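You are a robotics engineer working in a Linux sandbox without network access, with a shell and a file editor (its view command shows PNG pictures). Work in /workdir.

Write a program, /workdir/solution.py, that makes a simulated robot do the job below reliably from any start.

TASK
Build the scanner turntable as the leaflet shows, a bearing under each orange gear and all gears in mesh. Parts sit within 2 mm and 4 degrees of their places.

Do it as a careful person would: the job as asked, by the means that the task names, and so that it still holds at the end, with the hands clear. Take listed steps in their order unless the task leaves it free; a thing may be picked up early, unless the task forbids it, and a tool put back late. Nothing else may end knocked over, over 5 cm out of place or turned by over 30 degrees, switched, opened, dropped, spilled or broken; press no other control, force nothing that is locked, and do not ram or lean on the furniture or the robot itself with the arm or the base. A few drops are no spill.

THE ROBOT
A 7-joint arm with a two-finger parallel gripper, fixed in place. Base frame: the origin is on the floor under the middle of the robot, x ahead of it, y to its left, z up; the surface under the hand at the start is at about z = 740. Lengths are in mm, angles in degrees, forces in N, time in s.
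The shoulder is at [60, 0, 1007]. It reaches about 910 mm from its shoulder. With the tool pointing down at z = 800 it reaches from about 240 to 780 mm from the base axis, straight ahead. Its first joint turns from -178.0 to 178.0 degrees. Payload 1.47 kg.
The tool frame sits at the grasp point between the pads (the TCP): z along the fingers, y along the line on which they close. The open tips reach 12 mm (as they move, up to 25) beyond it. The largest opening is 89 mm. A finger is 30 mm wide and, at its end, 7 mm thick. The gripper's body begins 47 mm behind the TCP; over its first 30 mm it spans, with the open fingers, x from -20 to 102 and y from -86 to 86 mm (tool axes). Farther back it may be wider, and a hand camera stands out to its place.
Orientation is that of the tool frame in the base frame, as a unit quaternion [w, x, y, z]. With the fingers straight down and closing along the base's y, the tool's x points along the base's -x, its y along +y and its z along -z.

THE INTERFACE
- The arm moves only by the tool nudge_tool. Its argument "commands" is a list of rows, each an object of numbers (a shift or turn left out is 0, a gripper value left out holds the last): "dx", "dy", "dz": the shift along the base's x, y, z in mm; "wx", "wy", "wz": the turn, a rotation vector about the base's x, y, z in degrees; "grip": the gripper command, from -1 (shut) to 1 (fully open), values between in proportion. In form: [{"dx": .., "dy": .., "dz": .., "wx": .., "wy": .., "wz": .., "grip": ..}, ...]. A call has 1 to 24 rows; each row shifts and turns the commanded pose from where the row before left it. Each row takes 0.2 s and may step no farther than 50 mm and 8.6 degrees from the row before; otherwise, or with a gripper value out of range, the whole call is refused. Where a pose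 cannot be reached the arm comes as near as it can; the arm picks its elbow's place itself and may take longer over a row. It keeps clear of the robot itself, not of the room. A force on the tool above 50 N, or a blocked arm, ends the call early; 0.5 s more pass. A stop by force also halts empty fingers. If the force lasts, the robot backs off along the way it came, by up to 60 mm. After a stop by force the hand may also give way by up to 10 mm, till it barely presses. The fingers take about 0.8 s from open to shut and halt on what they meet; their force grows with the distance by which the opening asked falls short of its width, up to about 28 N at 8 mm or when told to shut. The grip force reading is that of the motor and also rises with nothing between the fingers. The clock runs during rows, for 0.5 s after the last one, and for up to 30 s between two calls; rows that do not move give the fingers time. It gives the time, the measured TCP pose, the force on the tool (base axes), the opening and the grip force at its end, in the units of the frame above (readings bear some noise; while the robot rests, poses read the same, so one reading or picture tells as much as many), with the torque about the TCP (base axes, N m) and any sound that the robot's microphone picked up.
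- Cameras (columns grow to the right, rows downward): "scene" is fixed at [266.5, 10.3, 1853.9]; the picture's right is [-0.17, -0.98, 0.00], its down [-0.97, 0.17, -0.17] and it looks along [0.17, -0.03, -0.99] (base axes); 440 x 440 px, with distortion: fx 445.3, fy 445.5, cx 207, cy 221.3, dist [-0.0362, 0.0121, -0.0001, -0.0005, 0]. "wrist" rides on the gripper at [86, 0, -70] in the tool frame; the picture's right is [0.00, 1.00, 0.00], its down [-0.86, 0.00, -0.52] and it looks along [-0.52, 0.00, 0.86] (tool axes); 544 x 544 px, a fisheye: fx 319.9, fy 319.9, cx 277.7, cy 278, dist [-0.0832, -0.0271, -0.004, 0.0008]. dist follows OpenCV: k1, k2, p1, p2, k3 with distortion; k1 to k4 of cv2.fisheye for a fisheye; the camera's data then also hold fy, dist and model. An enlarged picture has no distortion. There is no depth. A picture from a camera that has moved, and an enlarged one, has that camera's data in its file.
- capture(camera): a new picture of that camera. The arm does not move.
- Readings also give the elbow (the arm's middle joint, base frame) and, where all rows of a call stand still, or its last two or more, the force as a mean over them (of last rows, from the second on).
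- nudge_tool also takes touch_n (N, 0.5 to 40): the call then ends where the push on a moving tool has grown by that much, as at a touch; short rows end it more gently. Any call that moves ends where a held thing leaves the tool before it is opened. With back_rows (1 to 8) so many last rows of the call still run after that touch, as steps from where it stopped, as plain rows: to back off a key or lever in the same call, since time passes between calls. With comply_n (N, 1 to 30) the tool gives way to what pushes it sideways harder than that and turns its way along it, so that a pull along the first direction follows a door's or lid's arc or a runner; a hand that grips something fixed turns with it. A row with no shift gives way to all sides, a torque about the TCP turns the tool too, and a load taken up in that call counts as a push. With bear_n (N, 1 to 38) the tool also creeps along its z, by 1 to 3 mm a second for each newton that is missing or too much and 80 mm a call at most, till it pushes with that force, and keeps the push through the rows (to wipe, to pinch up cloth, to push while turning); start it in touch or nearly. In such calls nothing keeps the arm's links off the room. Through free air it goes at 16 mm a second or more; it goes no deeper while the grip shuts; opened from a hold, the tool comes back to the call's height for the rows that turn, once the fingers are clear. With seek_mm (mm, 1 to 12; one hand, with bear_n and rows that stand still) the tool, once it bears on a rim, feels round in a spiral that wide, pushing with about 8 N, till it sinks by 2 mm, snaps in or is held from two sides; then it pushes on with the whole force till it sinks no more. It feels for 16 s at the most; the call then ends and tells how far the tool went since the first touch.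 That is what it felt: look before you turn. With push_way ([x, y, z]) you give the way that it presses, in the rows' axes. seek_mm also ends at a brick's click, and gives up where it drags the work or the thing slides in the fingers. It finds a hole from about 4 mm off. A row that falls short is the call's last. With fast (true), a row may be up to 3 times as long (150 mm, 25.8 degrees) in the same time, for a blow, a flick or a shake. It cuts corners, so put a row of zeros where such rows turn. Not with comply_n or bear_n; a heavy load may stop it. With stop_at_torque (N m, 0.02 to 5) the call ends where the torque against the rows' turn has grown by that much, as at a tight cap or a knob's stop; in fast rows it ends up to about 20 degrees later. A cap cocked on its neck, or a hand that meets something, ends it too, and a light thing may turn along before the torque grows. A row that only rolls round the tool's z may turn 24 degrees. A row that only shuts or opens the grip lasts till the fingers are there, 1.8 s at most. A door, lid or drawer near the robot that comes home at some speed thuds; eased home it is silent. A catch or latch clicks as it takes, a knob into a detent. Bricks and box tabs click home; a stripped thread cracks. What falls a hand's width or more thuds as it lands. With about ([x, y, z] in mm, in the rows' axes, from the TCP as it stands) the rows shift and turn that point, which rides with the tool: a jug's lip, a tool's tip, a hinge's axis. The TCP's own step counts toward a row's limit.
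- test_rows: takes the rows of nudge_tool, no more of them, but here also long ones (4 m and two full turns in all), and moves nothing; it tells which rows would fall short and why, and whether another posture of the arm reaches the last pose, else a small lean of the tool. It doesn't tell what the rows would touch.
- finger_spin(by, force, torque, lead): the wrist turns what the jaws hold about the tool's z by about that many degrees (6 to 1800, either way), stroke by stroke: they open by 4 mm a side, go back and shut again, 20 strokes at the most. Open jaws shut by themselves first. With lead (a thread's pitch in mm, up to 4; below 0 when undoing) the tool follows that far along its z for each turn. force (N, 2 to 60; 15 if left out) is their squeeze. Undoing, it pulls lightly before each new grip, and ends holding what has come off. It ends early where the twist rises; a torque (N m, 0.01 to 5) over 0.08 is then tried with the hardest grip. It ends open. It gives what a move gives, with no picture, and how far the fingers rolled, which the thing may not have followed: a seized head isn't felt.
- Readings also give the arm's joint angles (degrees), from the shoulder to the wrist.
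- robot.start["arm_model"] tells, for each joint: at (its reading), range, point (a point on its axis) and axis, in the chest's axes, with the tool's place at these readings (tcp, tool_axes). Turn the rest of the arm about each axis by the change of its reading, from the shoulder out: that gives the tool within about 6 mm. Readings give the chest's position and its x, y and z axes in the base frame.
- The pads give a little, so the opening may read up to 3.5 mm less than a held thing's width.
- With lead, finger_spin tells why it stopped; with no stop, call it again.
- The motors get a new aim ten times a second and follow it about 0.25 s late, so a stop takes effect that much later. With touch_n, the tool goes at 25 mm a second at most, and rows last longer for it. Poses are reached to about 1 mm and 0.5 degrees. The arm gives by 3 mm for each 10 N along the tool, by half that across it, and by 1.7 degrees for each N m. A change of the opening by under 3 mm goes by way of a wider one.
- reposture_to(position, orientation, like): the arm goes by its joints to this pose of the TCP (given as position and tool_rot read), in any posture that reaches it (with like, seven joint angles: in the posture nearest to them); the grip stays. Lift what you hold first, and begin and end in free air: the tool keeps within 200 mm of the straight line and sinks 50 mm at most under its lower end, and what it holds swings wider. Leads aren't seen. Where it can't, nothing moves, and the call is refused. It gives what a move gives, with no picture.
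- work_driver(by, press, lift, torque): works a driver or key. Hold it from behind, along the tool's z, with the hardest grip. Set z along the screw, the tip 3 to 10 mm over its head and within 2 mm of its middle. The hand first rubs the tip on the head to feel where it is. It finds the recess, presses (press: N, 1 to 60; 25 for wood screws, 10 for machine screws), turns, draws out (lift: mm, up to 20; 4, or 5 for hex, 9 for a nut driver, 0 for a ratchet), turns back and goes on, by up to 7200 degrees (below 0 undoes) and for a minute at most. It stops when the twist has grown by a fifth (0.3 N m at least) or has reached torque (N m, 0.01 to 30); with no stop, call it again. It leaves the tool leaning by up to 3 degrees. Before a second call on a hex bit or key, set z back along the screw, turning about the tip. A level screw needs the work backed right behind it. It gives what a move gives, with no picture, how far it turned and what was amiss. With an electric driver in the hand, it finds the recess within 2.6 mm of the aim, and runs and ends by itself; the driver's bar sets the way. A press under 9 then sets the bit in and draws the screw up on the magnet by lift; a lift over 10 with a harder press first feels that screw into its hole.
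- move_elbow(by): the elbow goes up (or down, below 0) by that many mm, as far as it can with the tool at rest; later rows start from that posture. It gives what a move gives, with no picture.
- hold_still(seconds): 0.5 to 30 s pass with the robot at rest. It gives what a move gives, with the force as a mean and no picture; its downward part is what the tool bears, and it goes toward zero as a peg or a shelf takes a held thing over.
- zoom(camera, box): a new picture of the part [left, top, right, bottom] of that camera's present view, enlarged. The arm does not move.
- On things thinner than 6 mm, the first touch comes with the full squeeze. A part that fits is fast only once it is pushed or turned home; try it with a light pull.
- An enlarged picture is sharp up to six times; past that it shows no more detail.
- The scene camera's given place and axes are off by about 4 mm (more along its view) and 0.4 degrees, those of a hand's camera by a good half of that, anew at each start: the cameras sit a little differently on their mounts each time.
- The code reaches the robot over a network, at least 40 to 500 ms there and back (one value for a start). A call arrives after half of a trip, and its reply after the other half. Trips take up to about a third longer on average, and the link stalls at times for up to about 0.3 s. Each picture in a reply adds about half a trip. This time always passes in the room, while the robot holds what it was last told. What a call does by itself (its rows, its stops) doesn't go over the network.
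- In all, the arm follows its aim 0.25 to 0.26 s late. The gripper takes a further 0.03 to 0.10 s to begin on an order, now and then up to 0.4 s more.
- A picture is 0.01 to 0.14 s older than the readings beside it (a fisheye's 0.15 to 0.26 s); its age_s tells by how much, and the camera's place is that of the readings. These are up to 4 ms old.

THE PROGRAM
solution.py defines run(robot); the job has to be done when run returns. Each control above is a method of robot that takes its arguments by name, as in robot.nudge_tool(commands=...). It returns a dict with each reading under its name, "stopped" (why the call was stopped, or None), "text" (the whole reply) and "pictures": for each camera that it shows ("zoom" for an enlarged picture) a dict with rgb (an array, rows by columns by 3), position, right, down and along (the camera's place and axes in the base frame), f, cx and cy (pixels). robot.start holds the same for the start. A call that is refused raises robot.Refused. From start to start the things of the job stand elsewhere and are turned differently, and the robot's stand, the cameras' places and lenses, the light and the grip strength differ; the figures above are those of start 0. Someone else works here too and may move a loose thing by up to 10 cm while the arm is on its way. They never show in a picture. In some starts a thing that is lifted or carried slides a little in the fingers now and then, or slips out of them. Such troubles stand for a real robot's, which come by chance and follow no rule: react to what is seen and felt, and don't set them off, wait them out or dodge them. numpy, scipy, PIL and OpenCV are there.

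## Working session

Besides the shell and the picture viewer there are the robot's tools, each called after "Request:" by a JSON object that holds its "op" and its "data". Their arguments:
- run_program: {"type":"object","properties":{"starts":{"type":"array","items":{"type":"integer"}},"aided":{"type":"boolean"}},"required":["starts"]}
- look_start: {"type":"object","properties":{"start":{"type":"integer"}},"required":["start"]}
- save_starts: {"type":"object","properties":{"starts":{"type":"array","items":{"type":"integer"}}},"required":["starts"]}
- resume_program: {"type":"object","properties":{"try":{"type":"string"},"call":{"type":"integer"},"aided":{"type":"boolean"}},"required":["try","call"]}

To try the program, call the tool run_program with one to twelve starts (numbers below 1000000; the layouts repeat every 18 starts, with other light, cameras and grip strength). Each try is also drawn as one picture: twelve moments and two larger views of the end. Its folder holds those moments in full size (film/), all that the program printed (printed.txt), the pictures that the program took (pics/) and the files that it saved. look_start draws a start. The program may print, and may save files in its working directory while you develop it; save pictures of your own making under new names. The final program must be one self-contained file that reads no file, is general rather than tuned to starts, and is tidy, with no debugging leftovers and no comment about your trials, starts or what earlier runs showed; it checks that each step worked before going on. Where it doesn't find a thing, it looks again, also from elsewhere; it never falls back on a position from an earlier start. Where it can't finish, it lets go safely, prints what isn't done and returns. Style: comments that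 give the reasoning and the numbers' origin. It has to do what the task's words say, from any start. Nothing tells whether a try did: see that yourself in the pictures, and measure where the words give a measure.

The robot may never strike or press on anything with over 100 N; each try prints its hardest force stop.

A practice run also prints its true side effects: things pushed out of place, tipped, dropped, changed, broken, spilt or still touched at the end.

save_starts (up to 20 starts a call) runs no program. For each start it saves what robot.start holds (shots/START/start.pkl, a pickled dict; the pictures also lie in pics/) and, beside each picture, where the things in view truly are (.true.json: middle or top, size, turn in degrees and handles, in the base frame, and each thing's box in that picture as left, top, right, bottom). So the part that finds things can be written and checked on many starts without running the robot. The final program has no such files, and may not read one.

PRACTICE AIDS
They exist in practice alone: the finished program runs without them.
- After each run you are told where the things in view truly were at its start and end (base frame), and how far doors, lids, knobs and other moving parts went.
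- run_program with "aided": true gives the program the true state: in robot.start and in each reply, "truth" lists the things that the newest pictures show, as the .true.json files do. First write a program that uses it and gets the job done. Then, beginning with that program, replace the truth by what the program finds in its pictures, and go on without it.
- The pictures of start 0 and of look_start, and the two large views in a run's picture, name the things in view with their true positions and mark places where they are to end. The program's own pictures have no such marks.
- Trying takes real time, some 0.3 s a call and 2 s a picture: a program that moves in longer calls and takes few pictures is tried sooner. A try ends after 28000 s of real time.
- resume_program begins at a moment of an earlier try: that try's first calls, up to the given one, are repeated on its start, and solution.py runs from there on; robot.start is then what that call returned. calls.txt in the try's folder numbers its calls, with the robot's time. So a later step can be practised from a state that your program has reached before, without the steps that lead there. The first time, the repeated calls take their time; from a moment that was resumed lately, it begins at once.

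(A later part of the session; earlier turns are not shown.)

```bash
cd /workdir && cat src/d_vision.py src/e_arm.py
```

```text
# --------------------------------------------------------------------------- vision

LENS_RIM = 60       # degrees off its axis beyond which the fisheye is black
FAINT_EDGE = 0.06   # a step in tone that grain and shading do not reach
SURROUND = 4.0      # the width of background that a shape is compared with


class View:
    """One picture with its camera; mount corrects the camera's given pose."""

    def __init__(self, picture, mount=None):
        self.lens = picture
        self.given = pose(picture["position"])
        axes = np.array([picture["right"], picture["down"], picture["along"]]).T
        self.given[:3, :3] = Rotation.from_matrix(axes).as_matrix()
        self.pose = self.given if mount is None else self.given @ mount
        self.size = picture["rgb"].shape[0]
        rgb = cv2.GaussianBlur(np.asarray(picture["rgb"], np.float32), (0, 0), 0.8)
        # In logarithms a change of light or colour cast is a mere offset. The added
        # 20 grey levels keep the grain of dark places from counting as colour.
        self.logs = np.log(rgb + 20)

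    def project(self, points):
        """Base frame points to pixels; what lies behind the lens goes far outside."""
        x, y, z = apply(inv(self.pose), np.atleast_2d(points)).T
        model, k = self.lens.get("model"), self.lens.get("dist")
        r = np.hypot(x, y) + 1e-9
        off_axis = np.arctan2(r, z)
        if model == "fisheye":
            scale = off_axis * np.polyval([*k[::-1], 1], off_axis ** 2) / r
        else:
            scale = 1 / np.maximum(z, 1e-3)
            if model == "radial":       # its tangential terms are under a tenth of a pixel
                scale = scale * np.polyval([k[4], k[1], k[0], 1], (r * scale) ** 2)
        f = self.lens["f"]
        uv = np.c_[f * x * scale + self.lens["cx"],
                   self.lens.get("fy", f) * y * scale + self.lens["cy"]]
        uv[off_axis > np.radians(LENS_RIM)] = -1e4
        return uv

    def inside(self, uv, margin=0):
        return np.all((uv >= margin) & (uv <= self.size - 1 - margin), axis=-1)

    def sample(self, uv):
        """The colour logarithms at a two-dimensional array of pixels."""
        return cv2.remap(self.logs, uv.astype(np.float32), None, cv2.INTER_LINEAR,
                         borderMode=cv2.BORDER_REPLICATE)

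    def mask(self, solids):
        """The pixels that some solids cover, and two more all round."""
        corners = each_solid(solids, self.project) if len(solids) else []
        return cv2.dilate(paint(self.size, corners), np.ones((5, 5)))

    def pixel_mm(self, point):
        """How many mm a pixel spans at that point."""
        ends = self.project([point, point + self.pose[:3, 0]])
        return 1 / max(np.linalg.norm(ends[1] - ends[0]), 1e-3)

    def flat(self, plane, half, step, hidden=None):
        """The picture laid onto the xy plane of a pose: colours, and where they are valid."""
        ticks = np.arange(-round(half / step), round(half / step) + 1) * step
        x, y = np.meshgrid(ticks, ticks)
        uv = self.project(apply(plane, np.c_[x.ravel(), y.ravel(), np.zeros(x.size)]))
        uv = np.float32(uv).reshape(*x.shape, 2)
        valid = self.inside(uv)
        if hidden is not None:
            valid &= cv2.remap(hidden, uv, None, cv2.INTER_NEAREST) == 0
        return self.sample(uv), valid


def paint(size, polygons):
    """A mask of the convex hulls of some sets of pixels."""
    mask = np.zeros((size, size), np.uint8)
    for uv in polygons:
        if uv.min() > -5e3:
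            cv2.fillConvexPoly(mask, cv2.convexHull(np.int32(np.round(uv * 16))), 1, shift=4)
    return mask


def each_solid(solids, mapping):
    """Maps the corners of all solids in one go and splits them up again."""
    return np.split(mapping(np.vstack(solids)), np.cumsum([len(s) for s in solids])[:-1])


def outline(view, shape, T, hidden):
    """Points on the shape's visible outline (in its own frame), their outward normals
    in the picture, and the length of outline that each stands for."""
    corners = each_solid(shape.solids, lambda p: view.project(apply(T, p)))
    sides = []
    for solid, uv in zip(shape.solids, corners):
        if uv.min() > -5e3:
            a = cv2.convexHull(np.float32(uv), returnPoints=False).ravel()
            b = np.roll(a, -1)
            sides.append(np.c_[solid[a], solid[b], uv[b] - uv[a]])
    if not sides:
        return np.zeros((0, 3)), np.zeros((0, 2)), np.zeros(0)
    sides = np.vstack(sides)
    length = np.hypot(sides[:, 6], sides[:, 7]) + 1e-9
    count = np.ceil(length / 4).astype(int)         # a point to every four pixels
    along = np.concatenate([(np.arange(n) + 0.5) / n for n in count])[:, None]
    sides, length, count = (np.repeat(v, count, axis=0) for v in (sides, length, count))
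    points = sides[:, :3] * (1 - along) + sides[:, 3:6] * along
    normals = np.c_[sides[:, 7], -sides[:, 6]] / length[:, None]
    beside = view.project(apply(T, points)) + 2 * normals
    keep = view.inside(beside, 4)
    col, row = np.round(beside[keep]).astype(int).T
    keep[keep] = (paint(view.size, corners) | hidden)[row, col] == 0
    return points[keep], normals[keep], (length / count)[keep]


def edge_offsets(view, tone, uv, normals, reach):
    """Along each normal, how many pixels out the tone falls most steeply, and by how much."""
    steps = np.arange(-np.ceil(reach) - 2, np.ceil(reach) + 3)
    values = tone(view.sample(uv[:, None] + steps[None, :, None] * normals[:, None]))
    fall, steps = values[:, :-2] - values[:, 2:], steps[1:-1]
    best = 1 + np.argmax((fall * np.exp(-0.5 * (steps / reach) ** 2))[:, 1:-1], axis=1)
    before, peak, after = (fall[np.arange(len(uv)), best + k] for k in (-1, 0, 1))
    between = 0.5 * (after - before) / np.maximum(2 * peak - before - after, 1e-6)
    return steps[best] + np.clip(between, -1, 1), np.maximum(peak, 0)


def fit(view, shape, start, slack, hiders=(), reaches=(2.5, 1.5, 1.0, 0.6, 0.6)):
    """Fits a shape's outline to the edges in a picture, searched within shrinking reaches.

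    slack is how far the pose may stray from start: three shifts and three turns in its
    own axes. hiders are solids in front of it, in the base frame. Gives the pose and the
    share of the outline that then lies on an edge of the right colour."""
    slack = np.array([*slack, 0.7])     # the seventh unknown: blur widens an outline by ~0.7 px
    hidden = view.mask([*hiders, *(apply(start, s) for s in shape.screens)])
    pixel = view.pixel_mm(start[:3, 3])
    x, share = np.zeros(7), 0.0

    def moved(x):
        return start @ pose(x[:3], rotvec=x[3:6])

    for reach in np.maximum(np.divide(reaches, pixel), 2.5):
        points, normals, length = outline(view, shape, moved(x), hidden)
        if len(points) < 12:
            return start, 0.0
        uv = view.project(apply(moved(x), points))
        miss, fall = edge_offsets(view, shape.tone, uv + x[6] * normals, normals, reach)
        slope = np.ones((len(uv), 7))
        for k in range(6):
            nudged = view.project(apply(moved(x + 0.01 * np.eye(7)[k]), points))
            slope[:, k] = np.sum((nudged - uv) * normals, axis=1) / 0.01
        clear = np.clip(fall / max(0.5 * np.percentile(fall, 70), FAINT_EDGE), 0, 1) ** 2
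        step = np.zeros(7)
        for _ in range(4):              # reweighted, so that stray edges lose their say
            w = clear * length / 4 / (1 + ((miss - slope @ step) / (0.3 * reach)) ** 2) ** 2
            step = np.linalg.solve((slope.T * w) @ slope + np.diag(slack ** -2.0),
                                   (slope.T * w) @ miss - x / slack ** 2)
        # Less outline than the shape is wide proves little, however well it fits.
        agreed = np.sum(length * clear * (abs(miss) < max(1.2, 0.35 / pixel)))
        x, share = x + step, agreed / max(np.sum(length), 2 * shape.extent / pixel)
    return moved(x), share


def stencil(shape, T, plane, eye, step):
    """The shape at T, and its screens, as an eye sees them against a plane, centred on
    the plane's origin."""
    eye = apply(inv(plane), eye)

    def cast(points):
        p = apply(inv(plane) @ T, points)
        return (eye + (p - eye) * (eye[2] / (eye[2] - p[:, 2:])))[:, :2] / step

    shadows = each_solid(shape.solids, cast)
    half = int(max(abs(s).max() for s in shadows) + SURROUND / step) + 1
    size = 2 * half + 1

    def smooth(shadows):
        fine = paint(3 * size, [(s + half) * 3 + 1 for s in shadows])
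        return cv2.resize(np.float32(fine), (size, size), interpolation=cv2.INTER_AREA)

    return smooth(shadows), smooth(each_solid(shape.screens, cast) if shape.screens else [])


def likeness(tones, valid, template, screened, step):
    """Normalised correlation at each shift, over what is valid of the shape and a band
    around it. A faint or mostly hidden pattern scores low however well it fits."""
    band = cv2.distanceTransform(np.uint8(template < 0.5), cv2.DIST_L2, 3) <= SURROUND / step
    weight = band * (1 - screened) / max(np.sum(band * (1 - screened)), 1)
    tones = tones - tones.mean()

    def total(of_picture, of_template):
        return cv2.matchTemplate(np.float32(valid * of_picture), np.float32(weight * of_template),
                                 cv2.TM_CCORR)

    seen = np.maximum(total(1, 1), 0.01)
    tone, fill = total(tones, 1) / seen, total(1, template) / seen
    contrast = np.maximum(total(1, template ** 2) / seen - fill ** 2, 0.02)
    spread = np.maximum(total(tones ** 2, 1) / seen - tone ** 2, 0) + 4 * FAINT_EDGE ** 2 * contrast
    return (total(tones, template) / seen - tone * fill) / np.sqrt(spread * contrast) * np.minimum(2 * seen, 1)


def slide(view, shape, guesses, reach, hiders=()):
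    """Slides each guessed pose, up to reach in the first one's plane, to where it is
    likeliest; gives each with its score."""
    step = max(0.3 + shape.extent / 150, view.pixel_mm(guesses[0][:3, 3]))
    plane, spare = guesses[0] @ pose((0, 0, shape.face)), int(reach / step) + 1
    if plane[2, 2] < 0.8:       # so steep a plane might be seen edge-on
        plane = pose(plane[:3, 3])
    stencils = [stencil(shape, T, plane, view.pose[:3, 3], step) for T in guesses]
    widest = max(len(template) for template, _ in stencils) // 2
    colours, valid = view.flat(plane, (widest + spare) * step, step, view.mask(hiders))
    tones, found = shape.tone(colours), []
    for T, (template, screened) in zip(guesses, stencils):
        cut = slice(widest - len(template) // 2, len(tones) - widest + len(template) // 2)
        scores = likeness(tones[cut, cut], valid[cut, cut], template, screened, step)
        _, score, _, (col, row) = cv2.minMaxLoc(scores)
        found.append((shifted(T, plane[:3, :2] @ [col - spare, row - spare] * step), score))
    return found


def match(view, shape, guesses, reach, hiders=()):
    return max(slide(view, shape, guesses, reach, hiders), key=lambda found: found[1])[0]


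def spot(view, shape, centre, half, count):
    """The likeliest places of a shape that stands level at the height of centre, up to
    half away from it."""
    step = max(0.8, shape.extent / 30)
    plane = pose(centre) @ pose((0, 0, shape.face))
    colours, valid = view.flat(plane, half + shape.extent + SURROUND, step)
    tones, overhead, scores = shape.tone(colours), apply(plane, (0, 0, 1e5)), []
    for turn in shape.turns(6):
        template, screened = stencil(shape, pose(centre) @ turn, plane, overhead, step)
        scores.append(np.pad(likeness(tones, valid, template, screened, step), len(template) // 2))
    best, found = np.max(scores, axis=0) * valid, []
    for _ in range(count):
        _, score, _, cell = cv2.minMaxLoc(best)
        cv2.circle(best, cell, int(1.5 * shape.extent / step), 0, -1)
        found.append((pose(centre) @ pose([*(np.subtract(cell, len(best) // 2) * step), 0]), score))
    return found


# -------------------------------------------------------------------------- the arm

DOWN = pose(rotvec=(180, 0, 0))     # fingers down, the wrist camera on the side of +x
ARM_ROOT = np.array([60.0, 0.0, 1007.0])
FULL_OPENING = 88.8


def tip_depth(opening):
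    """How far the fingertips reach beyond the TCP; the linkage swings them out as they
    close. Found by touching the table at these openings."""
    return float(np.interp(opening, (0, 8, 22, 33, 44, 58, 71, 89),
                           (24.4, 25, 25.3, 24.7, 23.5, 21.4, 18.5, 12.3)))


def finger_solids(opening):
    """Both fingers in the tool's frame: a thin blade, twice as thick from 18 mm up."""
    tip, pad = tip_depth(opening), opening / 2
    return [block((-15, 15), (side * pad, side * (pad + thick)), (tip - low, tip - high))
            for side in (-1, 1) for thick, low, high in ((7, 0, 18), (14, 18, 45))]


def hand_points(opening):
    """Points on the hand's underside, in the tool's frame: the fingers' edges, the
    knuckles and camera block that the robot's description gives, and the wrist's back."""
    tip, pad = tip_depth(opening), opening / 2
    fingers = [block(np.linspace(-15, 15, 7), (-pad - out, pad + out), [tip - up])
               for out, up in ((0, 0), (7, 0), (11, 10), (14, 18), (30, 40))]
    return np.vstack(fingers + [block((-20, 10, 40), (-86, -43, 0, 43, 86), [-47]),
                                block((70, 102), (-25, 0, 25), [-47]),
                                block([-50], (-40, 0, 40), (-100, -140, -180))])


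def heading(point):
    """The direction in which the arm points to get there."""
    return bearing_of(np.asarray(point)[:2] - ARM_ROOT[:2])


def attitude(T):
    """A tool pose's lean (a level rotation vector) and yaw. The yaw is unwrapped about
    the arm's heading, where joint 7 reads zero, so that a blend of two attitudes never
    takes that joint through its end."""
    lean = Rotation.align_vectors([T[:3, 2]], [(0, 0, -1)])[0].as_rotvec(degrees=True)
    ahead = heading(T[:3, 3])
    return np.array([*lean[:2], ahead + wrap(yaw_of(pose(rotvec=-lean) @ T) - ahead)])


def blend(A, B, part):
    """The tool pose that lies that part of the straight way from A to B."""
    v = np.r_[A[:3, 3], attitude(A)] * (1 - part) + np.r_[B[:3, 3], attitude(B)] * part
    return pose(v[:3], rotvec=(v[3], v[4], 0)) @ pose(yaw=v[5]) @ DOWN


def wrist_turn(T):
    return attitude(T)[2] - heading(T[:3, 3])


def twist(A, B):
    return abs(wrist_turn(A) - wrist_turn(B))


def close_by(A, B):
    """Whether two tool poses differ by little but their height."""
    return apart(A, B) < 10 and abs(attitude(A) - attitude(B)).max() < 20


def reachable(T):
    """By the arm's model, the wrist is 247 mm behind the TCP and 76 mm aside, and the
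    straight arm is 649 mm long; joint 7 ends at 175. Both get a margin."""
    flange = T[:3, 3] - 247 * T[:3, 2] - ARM_ROOT
    along = flange @ T[:3, 2]
    across = np.linalg.norm(flange - along * T[:3, 2])
    return 150 < np.hypot(along, across - 76) < 638 and abs(wrist_turn(T)) < 163


class Arm:
    """Moves the tool to absolute poses by means of relative rows."""

    def __init__(self, robot):
        self.robot = robot
        self.held = None        # the width of what the fingers hold
        self.squeezing = False
        self.read(robot.start)
        self.aim = self.pose    # where the rows so far have sent the tool

    def read(self, reply):
        w, x, y, z = reply["tool_rot"]
        self.pose = pose(reply["position"],
                         rotvec=Rotation.from_quat([x, y, z, w]).as_rotvec(degrees=True))
        self.force = np.array(reply["ft_force"], float)
        self.opening = reply["width"]
        self.joints = reply["joint angles"]

    def send(self, rows, **options):
        reply = self.robot.nudge_tool(commands=rows, **options)
        self.read(reply)
        return reply["stopped"]

    def check_hold(self):
        if self.held and self.opening < self.held - 3.5:    # the pads give by up to 3.5 mm
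            self.held = None
            raise Slipped("the part slipped out of the fingers")

    def unwind(self, target):
        """Goes by the joints into the plain posture: elbow up, joint 7 mid-range."""
        x, y, z, w = Rotation.from_matrix(target[:3, :3]).as_quat()
        try:
            self.read(self.robot.reposture_to(
                position=target[:3, 3].tolist(), orientation=[w, x, y, z],
                like=[heading(target[:3, 3]), -10, 0, 110, 0, 75, 0]))
            self.aim = target
        except self.robot.Refused:
            self.move(target)

    def follow(self, path, touch):
        """Sends the tool along some poses, a row to each; tells why it stopped, if it did."""
        rows = [dict(zip(("dx", "dy", "dz", "wx", "wy", "wz"),
                         map(float, [*(b - a)[:3, 3], *rotvec_of(b @ inv(a))])))
                for a, b in zip([self.aim, *path], path)]
        options = {"touch_n": touch} if touch else {}
        stopped = None
        while rows and not stopped:
            stopped, rows = self.send(rows[:24], **options), rows[24:]
        return stopped

    def move(self, target, step=40.0, touch=None, rest=0):
        """Goes straight to target, step mm to a row, and then rests for some rows.
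        With touch it stops at a push of that many N, and tells whether it did."""
        origin = self.aim
        begin, end = (np.r_[T[:3, 3], attitude(T)] for T in (origin, target))
        way = end - begin
        count = int(np.ceil(max(np.linalg.norm(way[:3]) / step, np.linalg.norm(way[3:]) / 7, 1)))
        stopped = self.follow([blend(origin, target, min(k / count, 1))
                               for k in range(1, count + rest + 1)], touch)
        self.aim = target
        if stopped:     # the robot's aim is then as far along the way as the tool got
            got = np.r_[self.pose[:3, 3], attitude(self.pose)] - begin
            self.aim = blend(origin, target, np.clip(got @ way / max(way @ way, 1e-9), 0, 1))
        error = inv(self.aim) @ self.pose
        miss = np.linalg.norm(error[:3, 3])
        short = miss > 10 or np.linalg.norm(rotvec_of(error)) > 3
        if short:
            self.aim = self.pose
        elif not stopped and np.linalg.norm(self.force) < 3:
            # Landings scatter by about 0.8 mm; what is beyond that is drift, and will stay.
            trim = 1 - 0.8 / max(miss, 1.1)
            self.aim = self.aim @ pose(trim * error[:3, 3], rotvec=trim * rotvec_of(error))
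        if stopped and self.held:
            self.rest(3)    # emptied fingers need a moment to shut
        self.check_hold()
        if short or (stopped and not touch):
            raise Setback(f"the arm did not get there ({stopped or 'out of reach'})")
        return bool(stopped)

    def wiggle(self, radius):
        """Bears down (2.5 mm of the arm's give is 8 N) and goes once round a small circle,
        which frees a part that has caught on a chamfer."""
        pressed = shifted(self.aim, (0, 0, -2.5))
        circle = [shifted(pressed, polar(radius, angle)) for angle in range(0, 361, 45)]
        stopped = self.follow([pressed, *circle, pressed], touch=25)
        self.aim = self.pose if stopped else pressed
        self.check_hold()

    def rest(self, rows):
        """Stands still; the force is then a mean over those rows."""
        self.send([{}] * rows)

    def rise_to(self, z, step=20.0):
        if self.aim[2, 3] < z - 1:
            self.move(at_height(self.aim, z), step)

    def open(self, opening):
        if self.squeezing or abs(opening - self.opening) > 2:
            self.held, self.squeezing = None, False
            self.send([{"grip": float(np.clip(2 * opening / FULL_OPENING - 1, -1, 1))}])

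    def shut(self):
        self.squeezing = True
        self.send([{"grip": -1}])

    def fingers(self):
        return [apply(self.pose, s) for s in finger_solids(self.opening)]
```

```bash
cd /workdir && cat src/f_eyes.py src/g_bench.py
```

```text
# ---------------------------------------------------------------------- the cameras

LEVEL = (3, 3, 1e-3, 1e-3, 1e-3, 5)     # the slack of a thing that keeps to its plane
FREE = (5, 5, 5, 5, 5, 5)
CONVINCING = 0.55       # a share of outline between the right thing's (0.8) and another's (0.3)


def sight(view, shape, guess, reach, hiders=()):
    """The pose of a shape within reach of a guess, or None if it isn't there.

    One picture tells depth and tilt less well than the rest, so the guess's plane is
    kept unless the shape is clearly out of it."""
    start = match(view, shape, [guess @ turn for turn in shape.turns(2)], reach, hiders)
    free, share = fit(view, shape, start, FREE, hiders)
    if share < CONVINCING or not view.inside(view.project(free[:3, 3])):
        return None
    # The change of depth that would move the rim by a pixel, and the tilt that would.
    pixel = view.pixel_mm(free[:3, 3]) / shape.extent
    depth = pixel * np.linalg.norm(free[:3, 3] - view.pose[:3, 3])
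    off = inv(start) @ free
    if abs(off[2, 3]) > max(0.8, depth) or tilt_of(off) > max(2, 3 * np.degrees(pixel)):
        return free
    return fit(view, shape, start, LEVEL, hiders)[0]


def facing(view, kind, T):
    """How squarely a part's top faces the camera, from 1 to -1."""
    ray = view.pose[:3, 3] - apply(T, kind.middle)
    return T[:3, 2] @ ray / np.linalg.norm(ray)


def shows_pocket(view, T):
    """A planet's top is plain; underneath, the rim of its 22 mm pocket casts shades."""
    spokes = np.array([view.project(apply(T, [polar(r, angle, PLANET.height) for r in range(8, 15)]))
                       for angle in range(0, 360, 10)])
    return np.median(np.ptp(view.sample(spokes).mean(axis=2), axis=1)) > 0.08


def sight_part(view, kind, guess, reach, hiders):
    """Like sight, but also tells which way up a part that rolls is lying."""
    if kind.rolls and facing(view, kind, guess) < 0:
        guess = guess @ kind.overturned
    T = sight(view, kind.shape, guess, reach, hiders)
    if T is None:
        return None
    if T[2, 3] < TABLE + 2.5 and T[2, 2] > 0:      # nothing props a part up by so little
        T = pose((*T[:2, 3], TABLE), yaw_of(T))
    # Bearings, sun and keeper have the same outline and holes on both faces.
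    overturned = shows_pocket(view, T) if kind is PLANET else T[2, 2] < 0
    return T @ kind.overturned if overturned else T


def tilts(steepest, spacing):
    """Turns that tip the z axis every way, about spacing apart."""
    return [pose(rotvec=polar(tilt, way)) for tilt in range(0, steepest + 1, spacing)
            for way in np.linspace(0, 360, 2 + int(360 * np.sin(np.radians(tilt)) / spacing))[1:]]


def crossing(eyes, points, weights):
    """The place nearest to the rays from some eyes through a point each."""
    rays = [(p - eye) / np.linalg.norm(p - eye) for eye, p in zip(eyes, points)]
    across = [w * (np.eye(3) - np.outer(ray, ray)) for ray, w in zip(rays, weights)]
    return np.linalg.lstsq(sum(across), sum(A @ p for A, p in zip(across, points)), rcond=None)[0]


def tumbled(views, kind, middle):
    """The likeliest pose of a part that lies anyhow near a point, from several (view, hiders).

    Each tilt is slid into place in each picture. The rays through the best one cross at
    the part's middle, which gives the next and finer round its true scale."""
    axis, steepest = np.array([0, 0, 1]), 90 if kind.rolls else 60
    for spacing, within, reach in ((steepest // 3, 180, 25), (steepest // 3, 180, 8), (10, 25, 5)):
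        guesses = [pose(middle) @ tip @ turn @ pose(-kind.middle)
                   for tip in tilts(steepest, spacing)
                   if abs(tip[:3, 2] @ axis) > np.cos(np.radians(within))
                   for turn in kind.rough.turns(kind.radius / 5)]
        slid = zip(*(slide(view, kind.rough, guesses, reach, hiders) for view, hiders in views))
        poses, scores = zip(*max(slid, key=lambda found: sum(score for _, score in found)))
        points, axis = [apply(T, kind.middle) for T in poses], poses[0][:3, 2]
        middle = crossing([view.pose[:3, 3] for view, _ in views], points, np.power(scores, 4))
        if max(scores) < 0.4 or not TABLE - 30 < middle[2] < TABLE + 110:
            return None
    return shifted(poses[0], middle - points[0])


class Eyes:
    def __init__(self, robot, arm):
        self.robot, self.arm = robot, arm
        self.lenses = {name: View(picture) for name, picture in robot.start["pictures"].items()}
        self.on_hand = inv(arm.pose) @ self.lenses["wrist"].given
        self.mounts = {name: np.eye(4) for name in self.lenses}

    def look(self, camera):
        return View(self.robot.capture(camera=camera)["pictures"][camera], self.mounts[camera])

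    def closeup(self, T, radius, height, camera="wrist"):
        """An enlarged picture of an upright cylinder at the pose T."""
        lens = self.lenses[camera]
        if camera == "wrist":
            lens.pose = self.arm.pose @ self.on_hand
        rays = apply(inv(lens.pose) @ T, lathe([(radius, 0), (radius, height)]))
        slopes = np.clip(rays[:, :2] / np.maximum(rays[:, 2:], 1), -1.0, 1.0)
        middle = (slopes.max(axis=0) + slopes.min(axis=0)) / 2
        # No narrower than a sixth of the picture: past that there is no more detail.
        half = max(np.ptp(slopes, axis=0).max(), lens.size / 6 / lens.lens["f"]) / 2
        xs, ys = np.clip([middle - half, middle + half], -1.2, 1.2).T
        u, v = lens.project(apply(lens.pose, block(xs, ys, [1]))).T
        # The robot undistorts the box's corners, so ask for the box inside the window's.
        left, top = np.clip([max(u[0], u[1]), max(v[0], v[2])], 0, lens.size - 20)
        right, bottom = np.clip([min(u[2], u[3]), min(v[1], v[3])], [left + 20, top + 20], lens.size)
        reply = self.robot.zoom(camera=camera, box=[int(c) for c in (left, top, right, bottom)])
        return View(reply["pictures"]["zoom"], self.mounts[camera])

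    def adjust_mount(self, sightings):
        """Corrects the wrist camera's mount so that several sightings, (view, pose), of
        the platter agree with each other and lie on the table. Tells whether they do."""
        rim = lathe([(50, 0)], 4)

        def misses(x):
            mount, platter = pose(x[:3], rotvec=x[3:6]), pose((x[6], x[7], TABLE), rotvec=x[8:])
            return np.ravel([apply(view.given @ mount @ inv(view.pose) @ T, rim) - apply(platter, rim)
                             for view, T in sightings])

        # The given mount is good to about 2.5 mm and 0.25 degrees, a sighting to 0.3 mm.
        first = sightings[0][1]
        x = least_squares(lambda x: np.r_[misses(x) / 0.3, x[:3] / 2.5, x[3:6] / 0.25],
                          np.r_[np.zeros(6), first[:2, 3], rotvec_of(first)]).x
        agreed = abs(misses(x)).max() < 1.5
        if agreed:
            self.mounts["wrist"] = pose(x[:3], rotvec=x[3:6])
        return agreed


# -------------------------------------------------------------------- the turntable

class Turntable(Part):
    """The base with what is seated on it so far."""

    def __init__(self):
        super().__init__(BASE, np.eye(4))
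        self.parts = []

    def seated(self, *kinds):
        return [part for part in self.parts if part.kind in kinds]

    def drums(self, frame=np.eye(4)):
        posts = [(*apply(self.pose, p)[:2], -np.inf, 4, TABLE + PIN_TOP) for p in PINS]
        shaft = (*self.pose[:2, 3], -np.inf, 4, TABLE + SUN.entry)
        return [*super().drums(), *posts, shaft,
                *(drum for part in self.parts for drum in part.drums(self.pose))]

    def landmarks(self):
        """What shows at the four posts (a gear, a bearing or the bare washer), and the keeper."""
        stack = [Part(kind, pose(place + (0, 0, kind.seat))) for kind in WASHERS
                 for place in kind.places] + self.seated(BEARING, SUN, PLANET)
        return [*{tuple(part.pose[:2, 3]): part for part in stack}.values(), *self.seated(KEEPER)]

    def screens(self, *parts):
        """The solids that may hide some of these parts, in the turntable's frame."""
        face = parts[0].kind.seat + parts[0].kind.shape.face
        solids = POSTS + [s for other in self.parts if other not in parts for s in other.solids()]
        return [s for s in solids if s[:, 2].max() > face]

    def pattern(self):
        """The commonest sort of landmark as one shape, which tells the turntable's turn."""
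        marks = self.landmarks()
        parts = max(([part for part in marks if part.kind.shape.tone is tone]
                     for tone in (warm, red, white)), key=len)
        kind = parts[0].kind
        return Shape([apply(part.pose, s) for part in parts for s in part.kind.shape.solids],
                     kind.shape.tone, kind.seat + kind.shape.face, 360, self.screens(*parts))

    def seats(self, kind, place):
        """The poses on the base in which a part fits at that place, its teeth in mesh."""
        period, turn = kind.shape.period, 0.0
        if kind is PLANET:
            # Where a sun tooth points at the pin, the planet turns a gap to it; from there
            # the two roll against each other in the ratio of their teeth.
            ray, sun = bearing_of(place), yaw_of(self.seated(SUN)[0].pose)
            turn = ray + 180 + period / 2 - (sun - ray) * SUN_TEETH / PLANET_TEETH
        elif kind is RING:
            # The same with each planet's outer teeth; the three answers are averaged.
            turns = [ray + period / 2 + (yaw_of(planet.pose) - ray) * PLANET_TEETH / RING_TEETH
                     for planet in self.seated(PLANET) for ray in [bearing_of(planet.pose[:2, 3])]]
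            turn = bearing_of(sum(polar(1, t * RING_TEETH) for t in turns)) / RING_TEETH
        elif kind is not KEEPER:
            period = 5      # any turn will do
        if kind is PLATTER:
            place = self.seated(RING)[0].pose[:3, 3]        # the ring has a little play
        return [pose((*place[:2], kind.seat), turn + t) for t in np.arange(0, 359, period)]

    def measure(self, view, guess, hiders, needed=2):
        """The pose near guess that agrees best with the landmarks, or None if too few of
        them show. Also notes how far each gear has turned."""
        rows, misses = [(0, 0, 15)], [0]    # the turn's prior: a degree counts as 0.25 mm
        for part in self.landmarks():
            shape, expected = part.kind.shape, guess @ part.pose
            screens = [*hiders, *(apply(guess, s) for s in self.screens(part))]
            turns = shape.turns(3) if part.kind in (SUN, PLANET) else [np.eye(4)]
            T, share = max((fit(view, shape, expected @ turn, LEVEL, screens) for turn in turns),
                           key=lambda found: found[1])
            if share > CONVINCING:
                trust = 0.4 if part.kind is PLANET else 1   # it has 0.5 mm of play on its bearing
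                for point in PINS if part.kind is KEEPER else [MIDDLE]:
                    x, y, _ = apply(part.pose, point)
                    rows += [(trust, 0, -trust * y), (0, trust, trust * x)]
                    misses += list(trust * (apply(inv(guess) @ T, point)[:2] - (x, y)))
                if part.kind in (SUN, PLANET):
                    part.pose = pose(part.pose[:3, 3], yaw_of(inv(guess) @ T))
        (x, y, turn), *_ = np.linalg.lstsq(np.array(rows, float), misses, rcond=None)
        agreed = len(rows) > 2 * needed and abs(np.dot(rows, (x, y, turn)) - misses).max() < 1
        return guess @ pose((x, y, 0), np.degrees(turn)) if agreed else None


# ------------------------------------------------------------------------ the bench

FIELD = np.array([520.0, 50.0, TABLE])      # the middle of the area that the arm can work,
FIELD_HALF, FIELD_STEP = 560, 4             # half its side, and the grid of its map
HEADROOM = 14.0                             # between what is carried and what it passes over


def lookout(radius, angle):
    """A tool pose for looking round, higher than the leaflet's 265 mm."""
    return at_height(pose(ARM_ROOT + polar(radius, angle), angle), TABLE + 310) @ DOWN


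class Bench:
    """Knows where things are, looks for what is missing and keeps the hand off the rest."""

    def __init__(self, arm, eyes):
        self.arm, self.eyes = arm, eyes
        self.turntable = Turntable()
        self.lying = []         # the things whose place is known, the turntable among them
        self.carried = None
        self.glimpses = []      # (score, point) of what looked like a part, but not a level one
        self.shunned = []       # tool poses in which something went wrong
        self.mat = self.room = None
        self.map_mat(eyes.lenses["scene"])

    # ---- finding things

    def of_kind(self, kind):
        return [part for part in self.lying if part.kind is kind]

    def missing(self, kind):
        in_hand = self.carried is not None and self.carried.kind is kind
        return len(kind.places) - len(self.of_kind(kind) + self.turntable.seated(kind)) - in_hand

    def lookalikes(self, kind, but=None):
        """The known parts, loose or seated, that might be taken for one of this kind."""
        seated = [Part(part.kind, base.pose @ part.pose)
                  for base in self.of_kind(BASE) for part in base.parts]
        return [part for part in self.lying + seated
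                if part is not but and part.kind.rough.tone in MISTAKABLE[kind.rough.tone]]

    def camouflage(self, kind, but=None):
        """The solids against which such a part shows no edge: for a gear, the other gears."""
        gears = self.lookalikes(kind, but) if kind.shape.tone is warm else []
        return [solid for gear in gears for solid in gear.solids()]

    def map_mat(self, view):
        """Where the green mat shows, nothing stands. Gaps of a part's size are filled in;
        room is then the distance to the mat's visible border, negative beyond it."""
        colours, valid = view.flat(pose(FIELD), FIELD_HALF, FIELD_STEP)
        green = cv2.medianBlur(np.uint8(valid & (not_green(colours) < -0.12)), 5)
        self.mat = green if self.mat is None else self.mat | green

        def depth(mask):
            return cv2.distanceTransform(np.uint8(mask), cv2.DIST_L2, 5) * FIELD_STEP

        filled = depth(depth(np.pad(self.mat, 30) == 0) <= 100) > 100
        self.room = (depth(filled) - depth(~filled))[30:-30, 30:-30]

    def examine(self, part, reach, camera="wrist"):
        """Takes a close-up of where a thing should be; gives its pose, or None."""
        kind, guess = part.kind, part.pose
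        view = self.eyes.closeup(guess, kind.radius + reach, kind.height, camera)
        hiders = (self.hand() if camera == "wrist" else []) + self.camouflage(kind, but=part)
        if kind in (BASE, PLATTER):     # first the disc, then what is on it
            guess, reach = match(view, kind.rough, [guess], reach, hiders), 10
        if kind is BASE:
            pattern = self.turntable.pattern()
            guess = match(view, pattern, [guess @ turn for turn in pattern.turns(2)], reach, hiders)
            return self.turntable.measure(view, guess, hiders)
        if camera == "wrist":
            return sight_part(view, kind, guess, reach, hiders)
        T = sight(view, kind.shape, guess, reach, hiders)       # too far off to tell the depth
        return None if T is None else pose((*T[:2, 3], guess[2, 3]), yaw_of(T))

    def is_new(self, view, kind, T):
        """Whether a sighting is more than a known part over again."""
        uv = view.project([apply(part.pose, (0, 0, part.kind.shape.face))
                           for part in [Part(kind, T), *self.lookalikes(kind)]])
        return np.all(np.linalg.norm(uv[1:] - uv[0], axis=1) * view.pixel_mm(T[:3, 3]) > 12)

    def candidates(self, view, kind):
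        """The likely places of such a thing, best first: on the table, and on top of the
        larger things, where a part may have fallen."""
        spots = spot(view, kind.rough, FIELD, FIELD_HALF, 8)
        for x, y, _, outer, top in self.drums():
            if outer > 50 and kind is not BASE:
                spots += spot(view, kind.rough, (x, y, top), outer, 5)
        return [(T, score) for T, score in sorted(spots, key=lambda s: -s[1])
                if score > 0.3 and self.room_at(T[:3, 3]) > -100]

    def search(self, camera, kinds):
        """Looks for missing things of these kinds in one picture and its close-ups."""
        view = self.eyes.look(camera)
        if camera == "scene":
            self.map_mat(view)
        for kind in filter(self.missing, kinds):
            failures = 0
            for guess, score in self.candidates(view, kind):
                if not self.missing(kind) or failures == 5 or not self.is_new(view, kind, guess):
                    continue
                T = self.examine(Part(kind, guess), 12, camera)
                if T is None:
                    failures += 1
                    self.glimpses.append((score, apply(guess, kind.middle)))
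                elif kind is BASE:
                    self.turntable.pose = T
                    self.lying.append(self.turntable)
                elif self.is_new(view, kind, T):
                    self.lying.append(Part(kind, T))

    def survey(self, kinds):
        """Looks from more and more places until no thing of these kinds is missing."""
        # The scene camera sees most with the arm swung away from it.
        aside = -55 if self.eyes.lenses["scene"].pose[1, 3] > 0 else 55
        for camera, radius, angle in (("scene", 420, aside), ("wrist", 560, 10), ("wrist", 560, 40),
                                      ("wrist", 560, -20), ("scene", 420, -aside), ("wrist", 400, 0)):
            if any(map(self.missing, kinds)):
                self.travel(lookout(radius, angle))
                self.search(camera, kinds)

    def walk_round(self, kind, middle):
        """Looks at a glimpse from three sides, for a part that is tilted or on its rim."""
        views = []
        for turn in (-110, 0, 110):
            self.travel(self.drawn_in(pose((*middle[:2], TABLE + 150), heading(middle) + turn) @ DOWN))
            views.append((self.eyes.closeup(pose(middle - (0, 0, 10)), kind.radius + 25, 40),
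                          self.hand() + self.camouflage(kind)))
        guess = tumbled(views, kind, middle)
        if guess is not None:
            views.sort(key=lambda seen: -abs(facing(seen[0], kind, guess)))
            poses = [sight_part(view, kind, guess, 4, hiders) for view, hiders in views]
            self.lying += [Part(kind, T) for T in poses if T is not None][:1]

    def hunt(self, kind):
        """Looks for a thing that has fallen or been moved: from here, from elsewhere, and
        at last closely at whatever resembled it."""
        self.glimpses, visited = [], []
        self.search("wrist", [kind])
        self.survey([kind])
        for _, middle in sorted(self.glimpses, key=lambda glimpse: -glimpse[0]):
            fresh = all(np.linalg.norm((middle - other)[:2]) > 25 for other in visited)
            if fresh and self.missing(kind) and kind is not BASE and len(visited) < 6:
                visited.append(middle)
                self.walk_round(kind, middle)

    # ---- keeping clear

    def drums(self, but=None):
        return [drum for part in self.lying if part is not but for drum in part.drums()]

    def skyline(self, T, radius):
        """The height of the tallest thing within that distance of a pose."""
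        return max([TABLE] + [top for x, y, _, outer, top in self.drums()
                              if apart(T, pose((x, y, 0))) < outer + radius])

    def clearing(self):
        """The point on the mat, in easy reach, that is farthest from everything."""
        def room(T):
            return min([self.room_at(T[:3, 3])[0] + 50]
                       + [apart(T, pose((x, y, 0))) - outer for x, y, _, outer, _ in self.drums()])

        return max((lookout(radius, angle) for radius in range(380, 541, 20)
                    for angle in range(-40, 51, 3)), key=room)[:3, 3]

    def hand(self):
        """The fingers and what they hold, as solids that hide things."""
        return self.arm.fingers() + (self.carried.solids(self.arm.pose) if self.carried else [])

    def hang(self, T):
        """How far the fingers and what they hold reach below the TCP in that pose."""
        solids = finger_solids(self.arm.opening) + (self.carried.solids() if self.carried else [])
        return float(-(np.vstack(solids) @ T[2, :3]).min())

    def room_at(self, points):
        cells = (np.atleast_2d(points)[:, :2] - FIELD[:2] + FIELD_HALF) / FIELD_STEP
        col, row = np.clip(np.round(cells), 0, len(self.room) - 1).astype(int).T
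        return self.room[row, col]

    def elbow_room(self, T):
        """How far the hand keeps inside the mat's visible border, beyond which the leaflet
        and the furniture stand."""
        return float(self.room_at(apply(T, hand_points(40))).min())

    def choose(self, poses, opening, but=None):
        """The tool pose with the most room and the least twist, or None if none will do."""
        x, y, inner, outer, top = np.array(self.drums(but) + [(0, 0, -np.inf, np.inf, TABLE)]).T
        hand, best, lowest = hand_points(opening), None, np.inf
        for T in filter(reachable, poses):
            p = apply(T, hand)
            r = np.hypot(p[:, :1] - x, p[:, 1:2] - y)
            gaps = np.max([inner - r, r - outer, p[:, 2:] - top], axis=0).min(axis=0)
            if gaps.min() < -0.5:
                continue
            cost = (np.sum(np.maximum(5 - gaps, 0) ** 2) + max(20 - self.elbow_room(T), 0) / 3
                    + abs(wrist_turn(T)) / 40 + np.sqrt(twist(T, self.arm.aim)) / 4
                    + 12 * sum(apart(T, bad) < 80 and twist(T, bad) < 45 for bad in self.shunned))
            if cost < lowest:
                best, lowest = T, cost
        return best

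    def drawn_in(self, T):
        """The pose, drawn towards the robot until it is in reach and has room."""
        for _ in range(15):
            if (reachable(T) and self.elbow_room(T) > 0) or apart(T, pose(ARM_ROOT)) < 400:
                break
            T = shifted(T, polar(-20, heading(T[:3, 3])))
        return T

    def travel(self, target):
        """Goes up, across and down to target, and lets the arm settle for a picture."""
        arm, route = self.arm, [target]
        if apart(arm.aim, target) > 18 or abs(attitude(arm.aim) - attitude(target)).max() > 25:
            hang = max(self.hang(arm.aim), self.hang(target))
            top = max(TABLE + PIN_TOP, self.skyline(target, np.inf))
            up, over = (at_height(T, max(T[2, 3], top + HEADROOM + hang)) for T in (arm.aim, target))
            room = [self.elbow_room(blend(up, over, part)) for part in np.linspace(0, 1, 13)]
            route = [up, over, target]
            if min(room) < min(0, room[0] - 3, room[-1] - 3):
                # The camera would sweep near the leaflet: turn it closer to the robot.
                route[1:1] = [shifted(T, polar(-np.clip(apart(T, pose(ARM_ROOT)) - 400, 0, 130),
                                               heading(T[:3, 3]))) for T in (up, over)]
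        for T in route[:-1]:
            if min(np.abs(T - arm.aim).max(), np.abs(T - target).max()) > 0.5:
                arm.move(T, 30)
        arm.move(target, 30, rest=2)
```

```bash
cd /workdir && head -c 29000 src/h_build.py
```

```text
# -------------------------------------------------------------------------- the job

ATTEMPTS = 6        # for each part
ANOTHER_SIDE = 80   # a turn of the wrist that changes a view's glare and what it hides
SPREAD = 16.0       # how much wider than a part the fingers come down around it
LEANS = range(-30, 61, 6)   # beyond these the camera or the wrist would meet the table


def leaning(lean):
    """The hand pointing down, then turned about its closing line so that the camera rises."""
    return DOWN @ pose(rotvec=(0, lean, 0))


def grasps(part, lean):
    """The tool poses that grip a part for seating, leaning by that much either way."""
    kind, poses = part.kind, []
    for signed in {lean, -lean}:
        # A leaning finger reaches deepest at one corner; a round part is taken near it.
        corner = 0.0 if kind.hollow else -np.clip(signed, -9, 9)
        height = kind.grip_height + (15 - abs(corner)) * np.sin(np.radians(lean))
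        hand = leaning(signed) @ inv(pose((corner, 0, tip_depth(kind.grip_width))))
        poses += [part.pose @ pose(polar(kind.grip_offset, line, height), line + turn) @ hand
                  for line in kind.grip_lines for turn in kind.grip_turns]
    return poses


def rim_grasps(part, lean):
    """The tool poses that grip a round part's rim, with the fingers at that angle to its
    axis and their tips just past its middle."""
    kind = part.kind
    return [part.pose @ pose(kind.middle, line + 90) @ leaning(lean)
            @ inv(pose((corner, 0, tip_depth(kind.grip_width) - kind.radius / 5)))
            for line in kind.grip_lines for corner in (-11, 0, 11)]


def face_grasps(part):
    """The tool poses that pinch the outer 9 mm of a round part's two faces."""
    kind = part.kind
    return [part.pose @ pose(kind.middle, line) @ pose(rotvec=(side, 0, 0))
            @ pose((0, 0, 9 - kind.radius - tip_depth(kind.height)))
            for line in range(0, 360, 10) for side in (90, -90)]


def grasp_options(part):
    """Sets of tool poses with the width that they grip, the most useful first."""
    kind = part.kind
    for lean in range(0, 31, 6):
        yield grasps(part, lean), kind.grip_width
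    if kind.rolls:
        # These serve to right a fallen part: it is set down with the hand leaning by up to
        # 60. From 120 or less it then tips onto its underside, from 150 it stands on its rim.
        for lean in (45, 60, 75, 90, 105, 120, -45, -60, -75, -90, 150, 156):
            yield rim_grasps(part, lean), kind.grip_width
        yield face_grasps(part), kind.height


def settled(kind, T):
    """Where a part comes to rest that is let go on the table in that pose."""
    if tilt_of(T) > 70:     # beyond its tipping point, so on its rim
        return T
    return pose((*apply(T, kind.middle)[:2], TABLE), yaw_of(T))


class Builder:
    def __init__(self, robot):
        self.arm = Arm(robot)
        self.eyes = Eyes(robot, self.arm)
        self.bench = Bench(self.arm, self.eyes)
        self.turntable = self.bench.turntable

    def build(self):
        self.arm.unwind(lookout(450, 5))
        self.bench.survey(KINDS)
        self.persist(self.calibrate)
        self.persist(self.overlook)
        for kind in LEAFLET_ORDER:
            for place in kind.places:
                self.persist(self.mount, kind, place)
                print(f"The {kind.name} is in its place.")

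    def persist(self, step, *arguments):
        """Does a step with an empty hand, and again after a setback."""
        for attempts_left in reversed(range(ATTEMPTS)):
            try:
                self.empty_hand()
                return step(*arguments)
            except Setback as setback:
                if not attempts_left:
                    raise
                print(f"Trying again: {setback}.")
                self.bench.shunned.append(self.arm.pose)

    # ---- looking

    def find(self, kind):
        """The nearest loose thing of that kind, after a search for any that is missing."""
        if self.bench.missing(kind):
            self.bench.hunt(kind)
        if not self.bench.of_kind(kind):
            raise Setback(f"no {kind.name} is to be seen")
        return min(self.bench.of_kind(kind), key=lambda part: apart(part.pose, self.arm.pose))

    def lose(self, part):
        self.bench.lying.remove(part)
        return Setback(f"the {part.kind.name} is not where it was")

    def calibrate(self):
        """Measures the wrist camera's mount by looking at the platter from all round."""
        platter, sightings = self.find(PLATTER), []
        ahead = heading(platter.pose[:3, 3])
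        for turn, height in ((-135, 120), (-45, 100), (45, 120), (135, 100)):
            above = pose(platter.pose[:3, 3] + (0, 0, height), ahead + turn) @ DOWN
            self.bench.travel(self.bench.drawn_in(above))
            view = self.eyes.closeup(platter.pose, PLATTER.radius + 10, PLATTER.height)
            guess = match(view, PLATTER.rough, [platter.pose], 30)
            guess = match(view, PLATTER.shape, [guess], 8)
            T, share = fit(view, PLATTER.shape, guess, FREE, self.arm.fingers())
            if share < CONVINCING:
                raise self.lose(platter)
            platter.pose = pose((*T[:2, 3], TABLE), yaw_of(T))
            sightings.append((view, T))
        if not self.eyes.adjust_mount(sightings):
            raise Setback("the platter moved while the camera was being checked")

    def measure_turntable(self, needed):
        """Measures it afresh, as pushes shift it; gives the picture, or None if it isn't there."""
        turntable = self.turntable
        radius = RING.radius + 3 if turntable.seated(PLANET) else PIN_CIRCLE + 15
        view = self.eyes.closeup(turntable.pose @ pose((0, 0, DECK)), radius, PIN_TOP - DECK)
        seen = turntable.measure(view, turntable.pose, self.bench.hand(), needed)
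        if seen is None:
            return None
        turntable.pose = seen
        return view

    def hover(self, swing):
        """Brings the camera over the turntable, with the wrist turned by swing."""
        # The camera stands 86 mm out from the TCP. It has to see past a carried part,
        # which is kept low; with an empty hand it can stand back.
        out, height = (95, 80) if self.bench.carried else (60, 120)
        middle, aim = self.find(BASE).pose[:3, 3], self.arm.aim
        turn = np.clip(wrist_turn(aim), -100, 100) - np.copysign(swing, wrist_turn(aim))
        T = pose(yaw=heading(middle) + turn - attitude(aim)[2]) @ aim
        T = shifted(T, middle - apply(T, (out, 0, -70)))
        self.bench.travel(self.bench.drawn_in(at_height(T, TABLE + height + self.bench.hang(T))))

    def overlook(self, swing=0):
        """Measures the turntable from above, from other sides too if need be."""
        for swing in (swing, ANOTHER_SIDE, ANOTHER_SIDE):
            self.hover(swing)
            view = self.measure_turntable(needed=2)
            if view:
                return view
            self.bench.lying.remove(self.turntable)
        raise Setback("the turntable cannot be measured")

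    # ---- handling

    def mount(self, kind, place):
        self.take_upright(kind)
        try:
            self.insert(place)
        except Slipped as setback:
            print(f"Looking where it fell: {setback}.")
        if not self.persist(self.inspect, kind, place):
            raise Setback(f"the {kind.name} is not in its seat")

    def take_upright(self, kind):
        """Picks up such a part; a fallen one is turned and set down until it lies right."""
        for _ in range(5):
            self.pick(self.find(kind))
            if self.bench.carried.pose[2, 2] < -0.8:
                return
            self.empty_hand()
        raise Setback(f"the {kind.name} cannot be turned upright")

    def plan_grasp(self, part):
        """The best grasp that has room: the tool's pose, the width and the opening for it."""
        for poses, width in grasp_options(part):
            poses = [T for T in poses if T[2, 2] < -0.8]    # from above, more or less
            for opening in (width + SPREAD, width + 6):
                grasp = self.bench.choose(poses, opening, but=part)
                if grasp is not None:
                    return grasp, width, opening
        raise Setback(f"the hand cannot get at the {part.kind.name}")

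    def backed_off(self, grasp, width, gap):
        """The grasp drawn back along the fingers until they clear what is near by a gap."""
        tips = apply(grasp, (0, 0, tip_depth(width)))[2]
        return grasp @ pose((0, 0, (self.bench.skyline(grasp, 40) + gap - tips) / grasp[2, 2]))

    def pick(self, part):
        arm, bench, kind = self.arm, self.bench, part.kind
        grasp, width, opening = self.plan_grasp(part)
        for _ in range(4):      # until it lies right under the hand
            arm.open(opening)
            bench.travel(self.backed_off(grasp, width, 20))
            seen = bench.examine(part, 20)
            if seen is None:
                raise self.lose(part)
            part.pose, planned = seen, grasp
            grasp, width, opening = self.plan_grasp(part)
            if close_by(grasp, planned):
                break
        bench.travel(self.backed_off(grasp, width, 8))
        arm.open(opening)
        if arm.move(grasp, 3, touch=4) and arm.pose[2, 3] > grasp[2, 3] + 2:
            raise Setback(f"the hand met something beside the {kind.name}")
        arm.shut()
        if abs(arm.opening - width) > 3:
            raise Setback(f"the fingers closed to {arm.opening:.0f} mm, not on the {kind.name}")
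        arm.held = arm.opening
        bench.lying.remove(part)
        bench.carried = Part(kind, inv(arm.pose) @ part.pose)

    def plan_seating(self, place):
        part = self.bench.carried
        poses = [self.turntable.pose @ seat @ inv(part.pose)
                 for seat in self.turntable.seats(part.kind, place)]
        target = self.bench.choose(poses, self.arm.opening + part.kind.release)
        if target is None:
            raise Setback(f"the {part.kind.name} cannot be seated as it is held")
        return target

    def line_up(self, place):
        """Holds the part over its seat and measures both; gives the tool pose that joins them."""
        arm, part, kind = self.arm, self.bench.carried, self.bench.carried.kind
        above = max(PIN_TOP, kind.entry) + HEADROOM - kind.seat
        self.find(BASE)
        if kind is PLATTER:     # from right above, it hides the whole turntable
            self.overlook()
        target = self.plan_seating(place)
        for _ in range(4):
            self.bench.travel(shifted(target, (0, 0, above)))
            if kind is not PLATTER and not self.measure_turntable(needed=1):
                self.overlook()
                self.bench.travel(shifted(self.plan_seating(place), (0, 0, above)))
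            guess = arm.pose @ part.pose
            view = self.eyes.closeup(guess, kind.radius + 12, kind.height)
            seen = sight(view, kind.shape, guess, 12, arm.fingers() + self.bench.camouflage(kind))
            if seen is None:
                raise Setback(f"the {kind.name} cannot be made out in the fingers")
            part.pose = inv(arm.pose) @ seen
            target = self.plan_seating(place)
            if close_by(target, arm.pose):
                break
        return target

    def lower(self, target):
        """Feels the part down to target; tells whether it got there."""
        for radius in (0, 1, 1, 1.6, 2.2):
            if radius:
                self.arm.wiggle(radius)
            self.arm.move(shifted(target, (0, 0, -1)), 1.2, touch=6)
            if self.arm.pose[2, 3] < target[2, 3] + 2:      # any hold-up is 4 mm or more
                return True
        return False

    def insert(self, place):
        arm, kind = self.arm, self.bench.carried.kind
        for _ in range(3):
            target = self.line_up(place)
            entry = shifted(target, (0, 0, kind.entry - kind.seat + 3))
            self.bench.travel(shifted(target, (0, 0, max(PIN_TOP, kind.entry) - kind.seat + 7)))
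            if not arm.move(entry, 4, touch=4) and self.lower(target):
                arm.open(arm.opening + kind.release)
                return
            arm.rise_to(entry[2, 3], 5)
        raise Setback(f"the {kind.name} does not go down into its seat")

    def look_at_seat(self, part, swing):
        """Where on the turntable such a part lies, if it is in that seat or caught over it."""
        turntable, kind = self.turntable, part.kind
        turntable.parts.append(part)        # for now, so that what it covers isn't looked for
        try:
            if kind is PLATTER:
                self.hover(swing)
                view = self.eyes.closeup(turntable.pose @ part.pose, kind.radius, kind.height)
            else:
                view = self.overlook(swing)
        finally:
            turntable.parts.remove(part)
        screens = self.arm.fingers() + [apply(turntable.pose, s) for s in turntable.screens(part)]
        for above in np.arange(0, kind.entry - kind.seat + 1, 6):
            guess = shifted(turntable.pose @ part.pose, (0, 0, above))
            seen = sight(view, kind.shape, guess, 4, screens)
            if seen is not None:
                return inv(turntable.pose) @ seen
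        return None

    def inspect(self, kind, place):
        """Tells whether such a part now sits in that seat, and if so enters it as seated."""
        turntable, rim = self.turntable, lathe([(kind.radius, 0)], 8)
        part = Part(kind, turntable.seats(kind, place)[0])
        for swing in (0, ANOTHER_SIDE):
            seen = self.look_at_seat(part, swing)
            if (seen is not None and apart(seen, part.pose) < 2
                    and apply(seen, rim)[:, 2].max() < kind.seat + 2.5):
                middle = (seen if kind is RING else part.pose)[:2, 3]
                turntable.parts.append(Part(kind, pose((*middle, kind.seat), yaw_of(seen))))
                return True
        if seen is not None:
            self.bench.lying.append(Part(kind, turntable.pose @ seen))
        return False

    def put_down(self):
        """Sets the held part on a clear piece of the mat, as upright as the hand can lean."""
        arm, bench, part = self.arm, self.bench, self.bench.carried
        hand = max(map(leaning, LEANS), key=lambda T: (T @ part.pose)[2, 2] - tilt_of(T) / 300)
        clearing = bench.clearing()
        # The wrist is freest when the hand leans across the arm.
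        poses = [pose(yaw=heading(clearing) + turn) @ hand for turn in (-110, -90, -60, 60, 90, 110)]
        poses = [shifted(T, clearing - apply(T @ part.pose, part.kind.middle)) for T in poses]
        target = bench.choose([at_height(T, TABLE + bench.hang(T)) for T in poses],
                              arm.opening + SPREAD)
        if target is None:
            raise Setback(f"there is no room to set the {part.kind.name} down")
        bench.travel(shifted(target, (0, 0, 20)))
        arm.move(shifted(target, (0, 0, -8)), 1.5, touch=3)
        bench.lying.append(Part(part.kind, settled(part.kind, arm.pose @ part.pose)))
        arm.open(arm.opening + SPREAD)

    def empty_hand(self):
        """Puts down what the hand still holds, and lifts the fingers clear."""
        if self.arm.held:
            self.put_down()
        elif self.arm.squeezing:
            self.arm.open(self.arm.opening + 8)
        self.bench.carried = None
        self.arm.rise_to(TABLE + 125, 10)

    def withdraw(self):
        self.persist(self.arm.rise_to, TABLE + 180)

    def undone(self):
        return [kind.name for kind in LEAFLET_ORDER
                for _ in kind.places[len(self.turntable.seated(kind)):]]


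def run(robot):
    builder = Builder(robot)
    for stage in (builder.build, builder.withdraw):
        try:
            stage()
        except (Setback, robot.Refused) as trouble:
            print(f"Stopped: {trouble}.")
    undone = builder.undone()
    print("Not done: " + ", ".join(undone) + "." if undone else "The turntable is built.")
```

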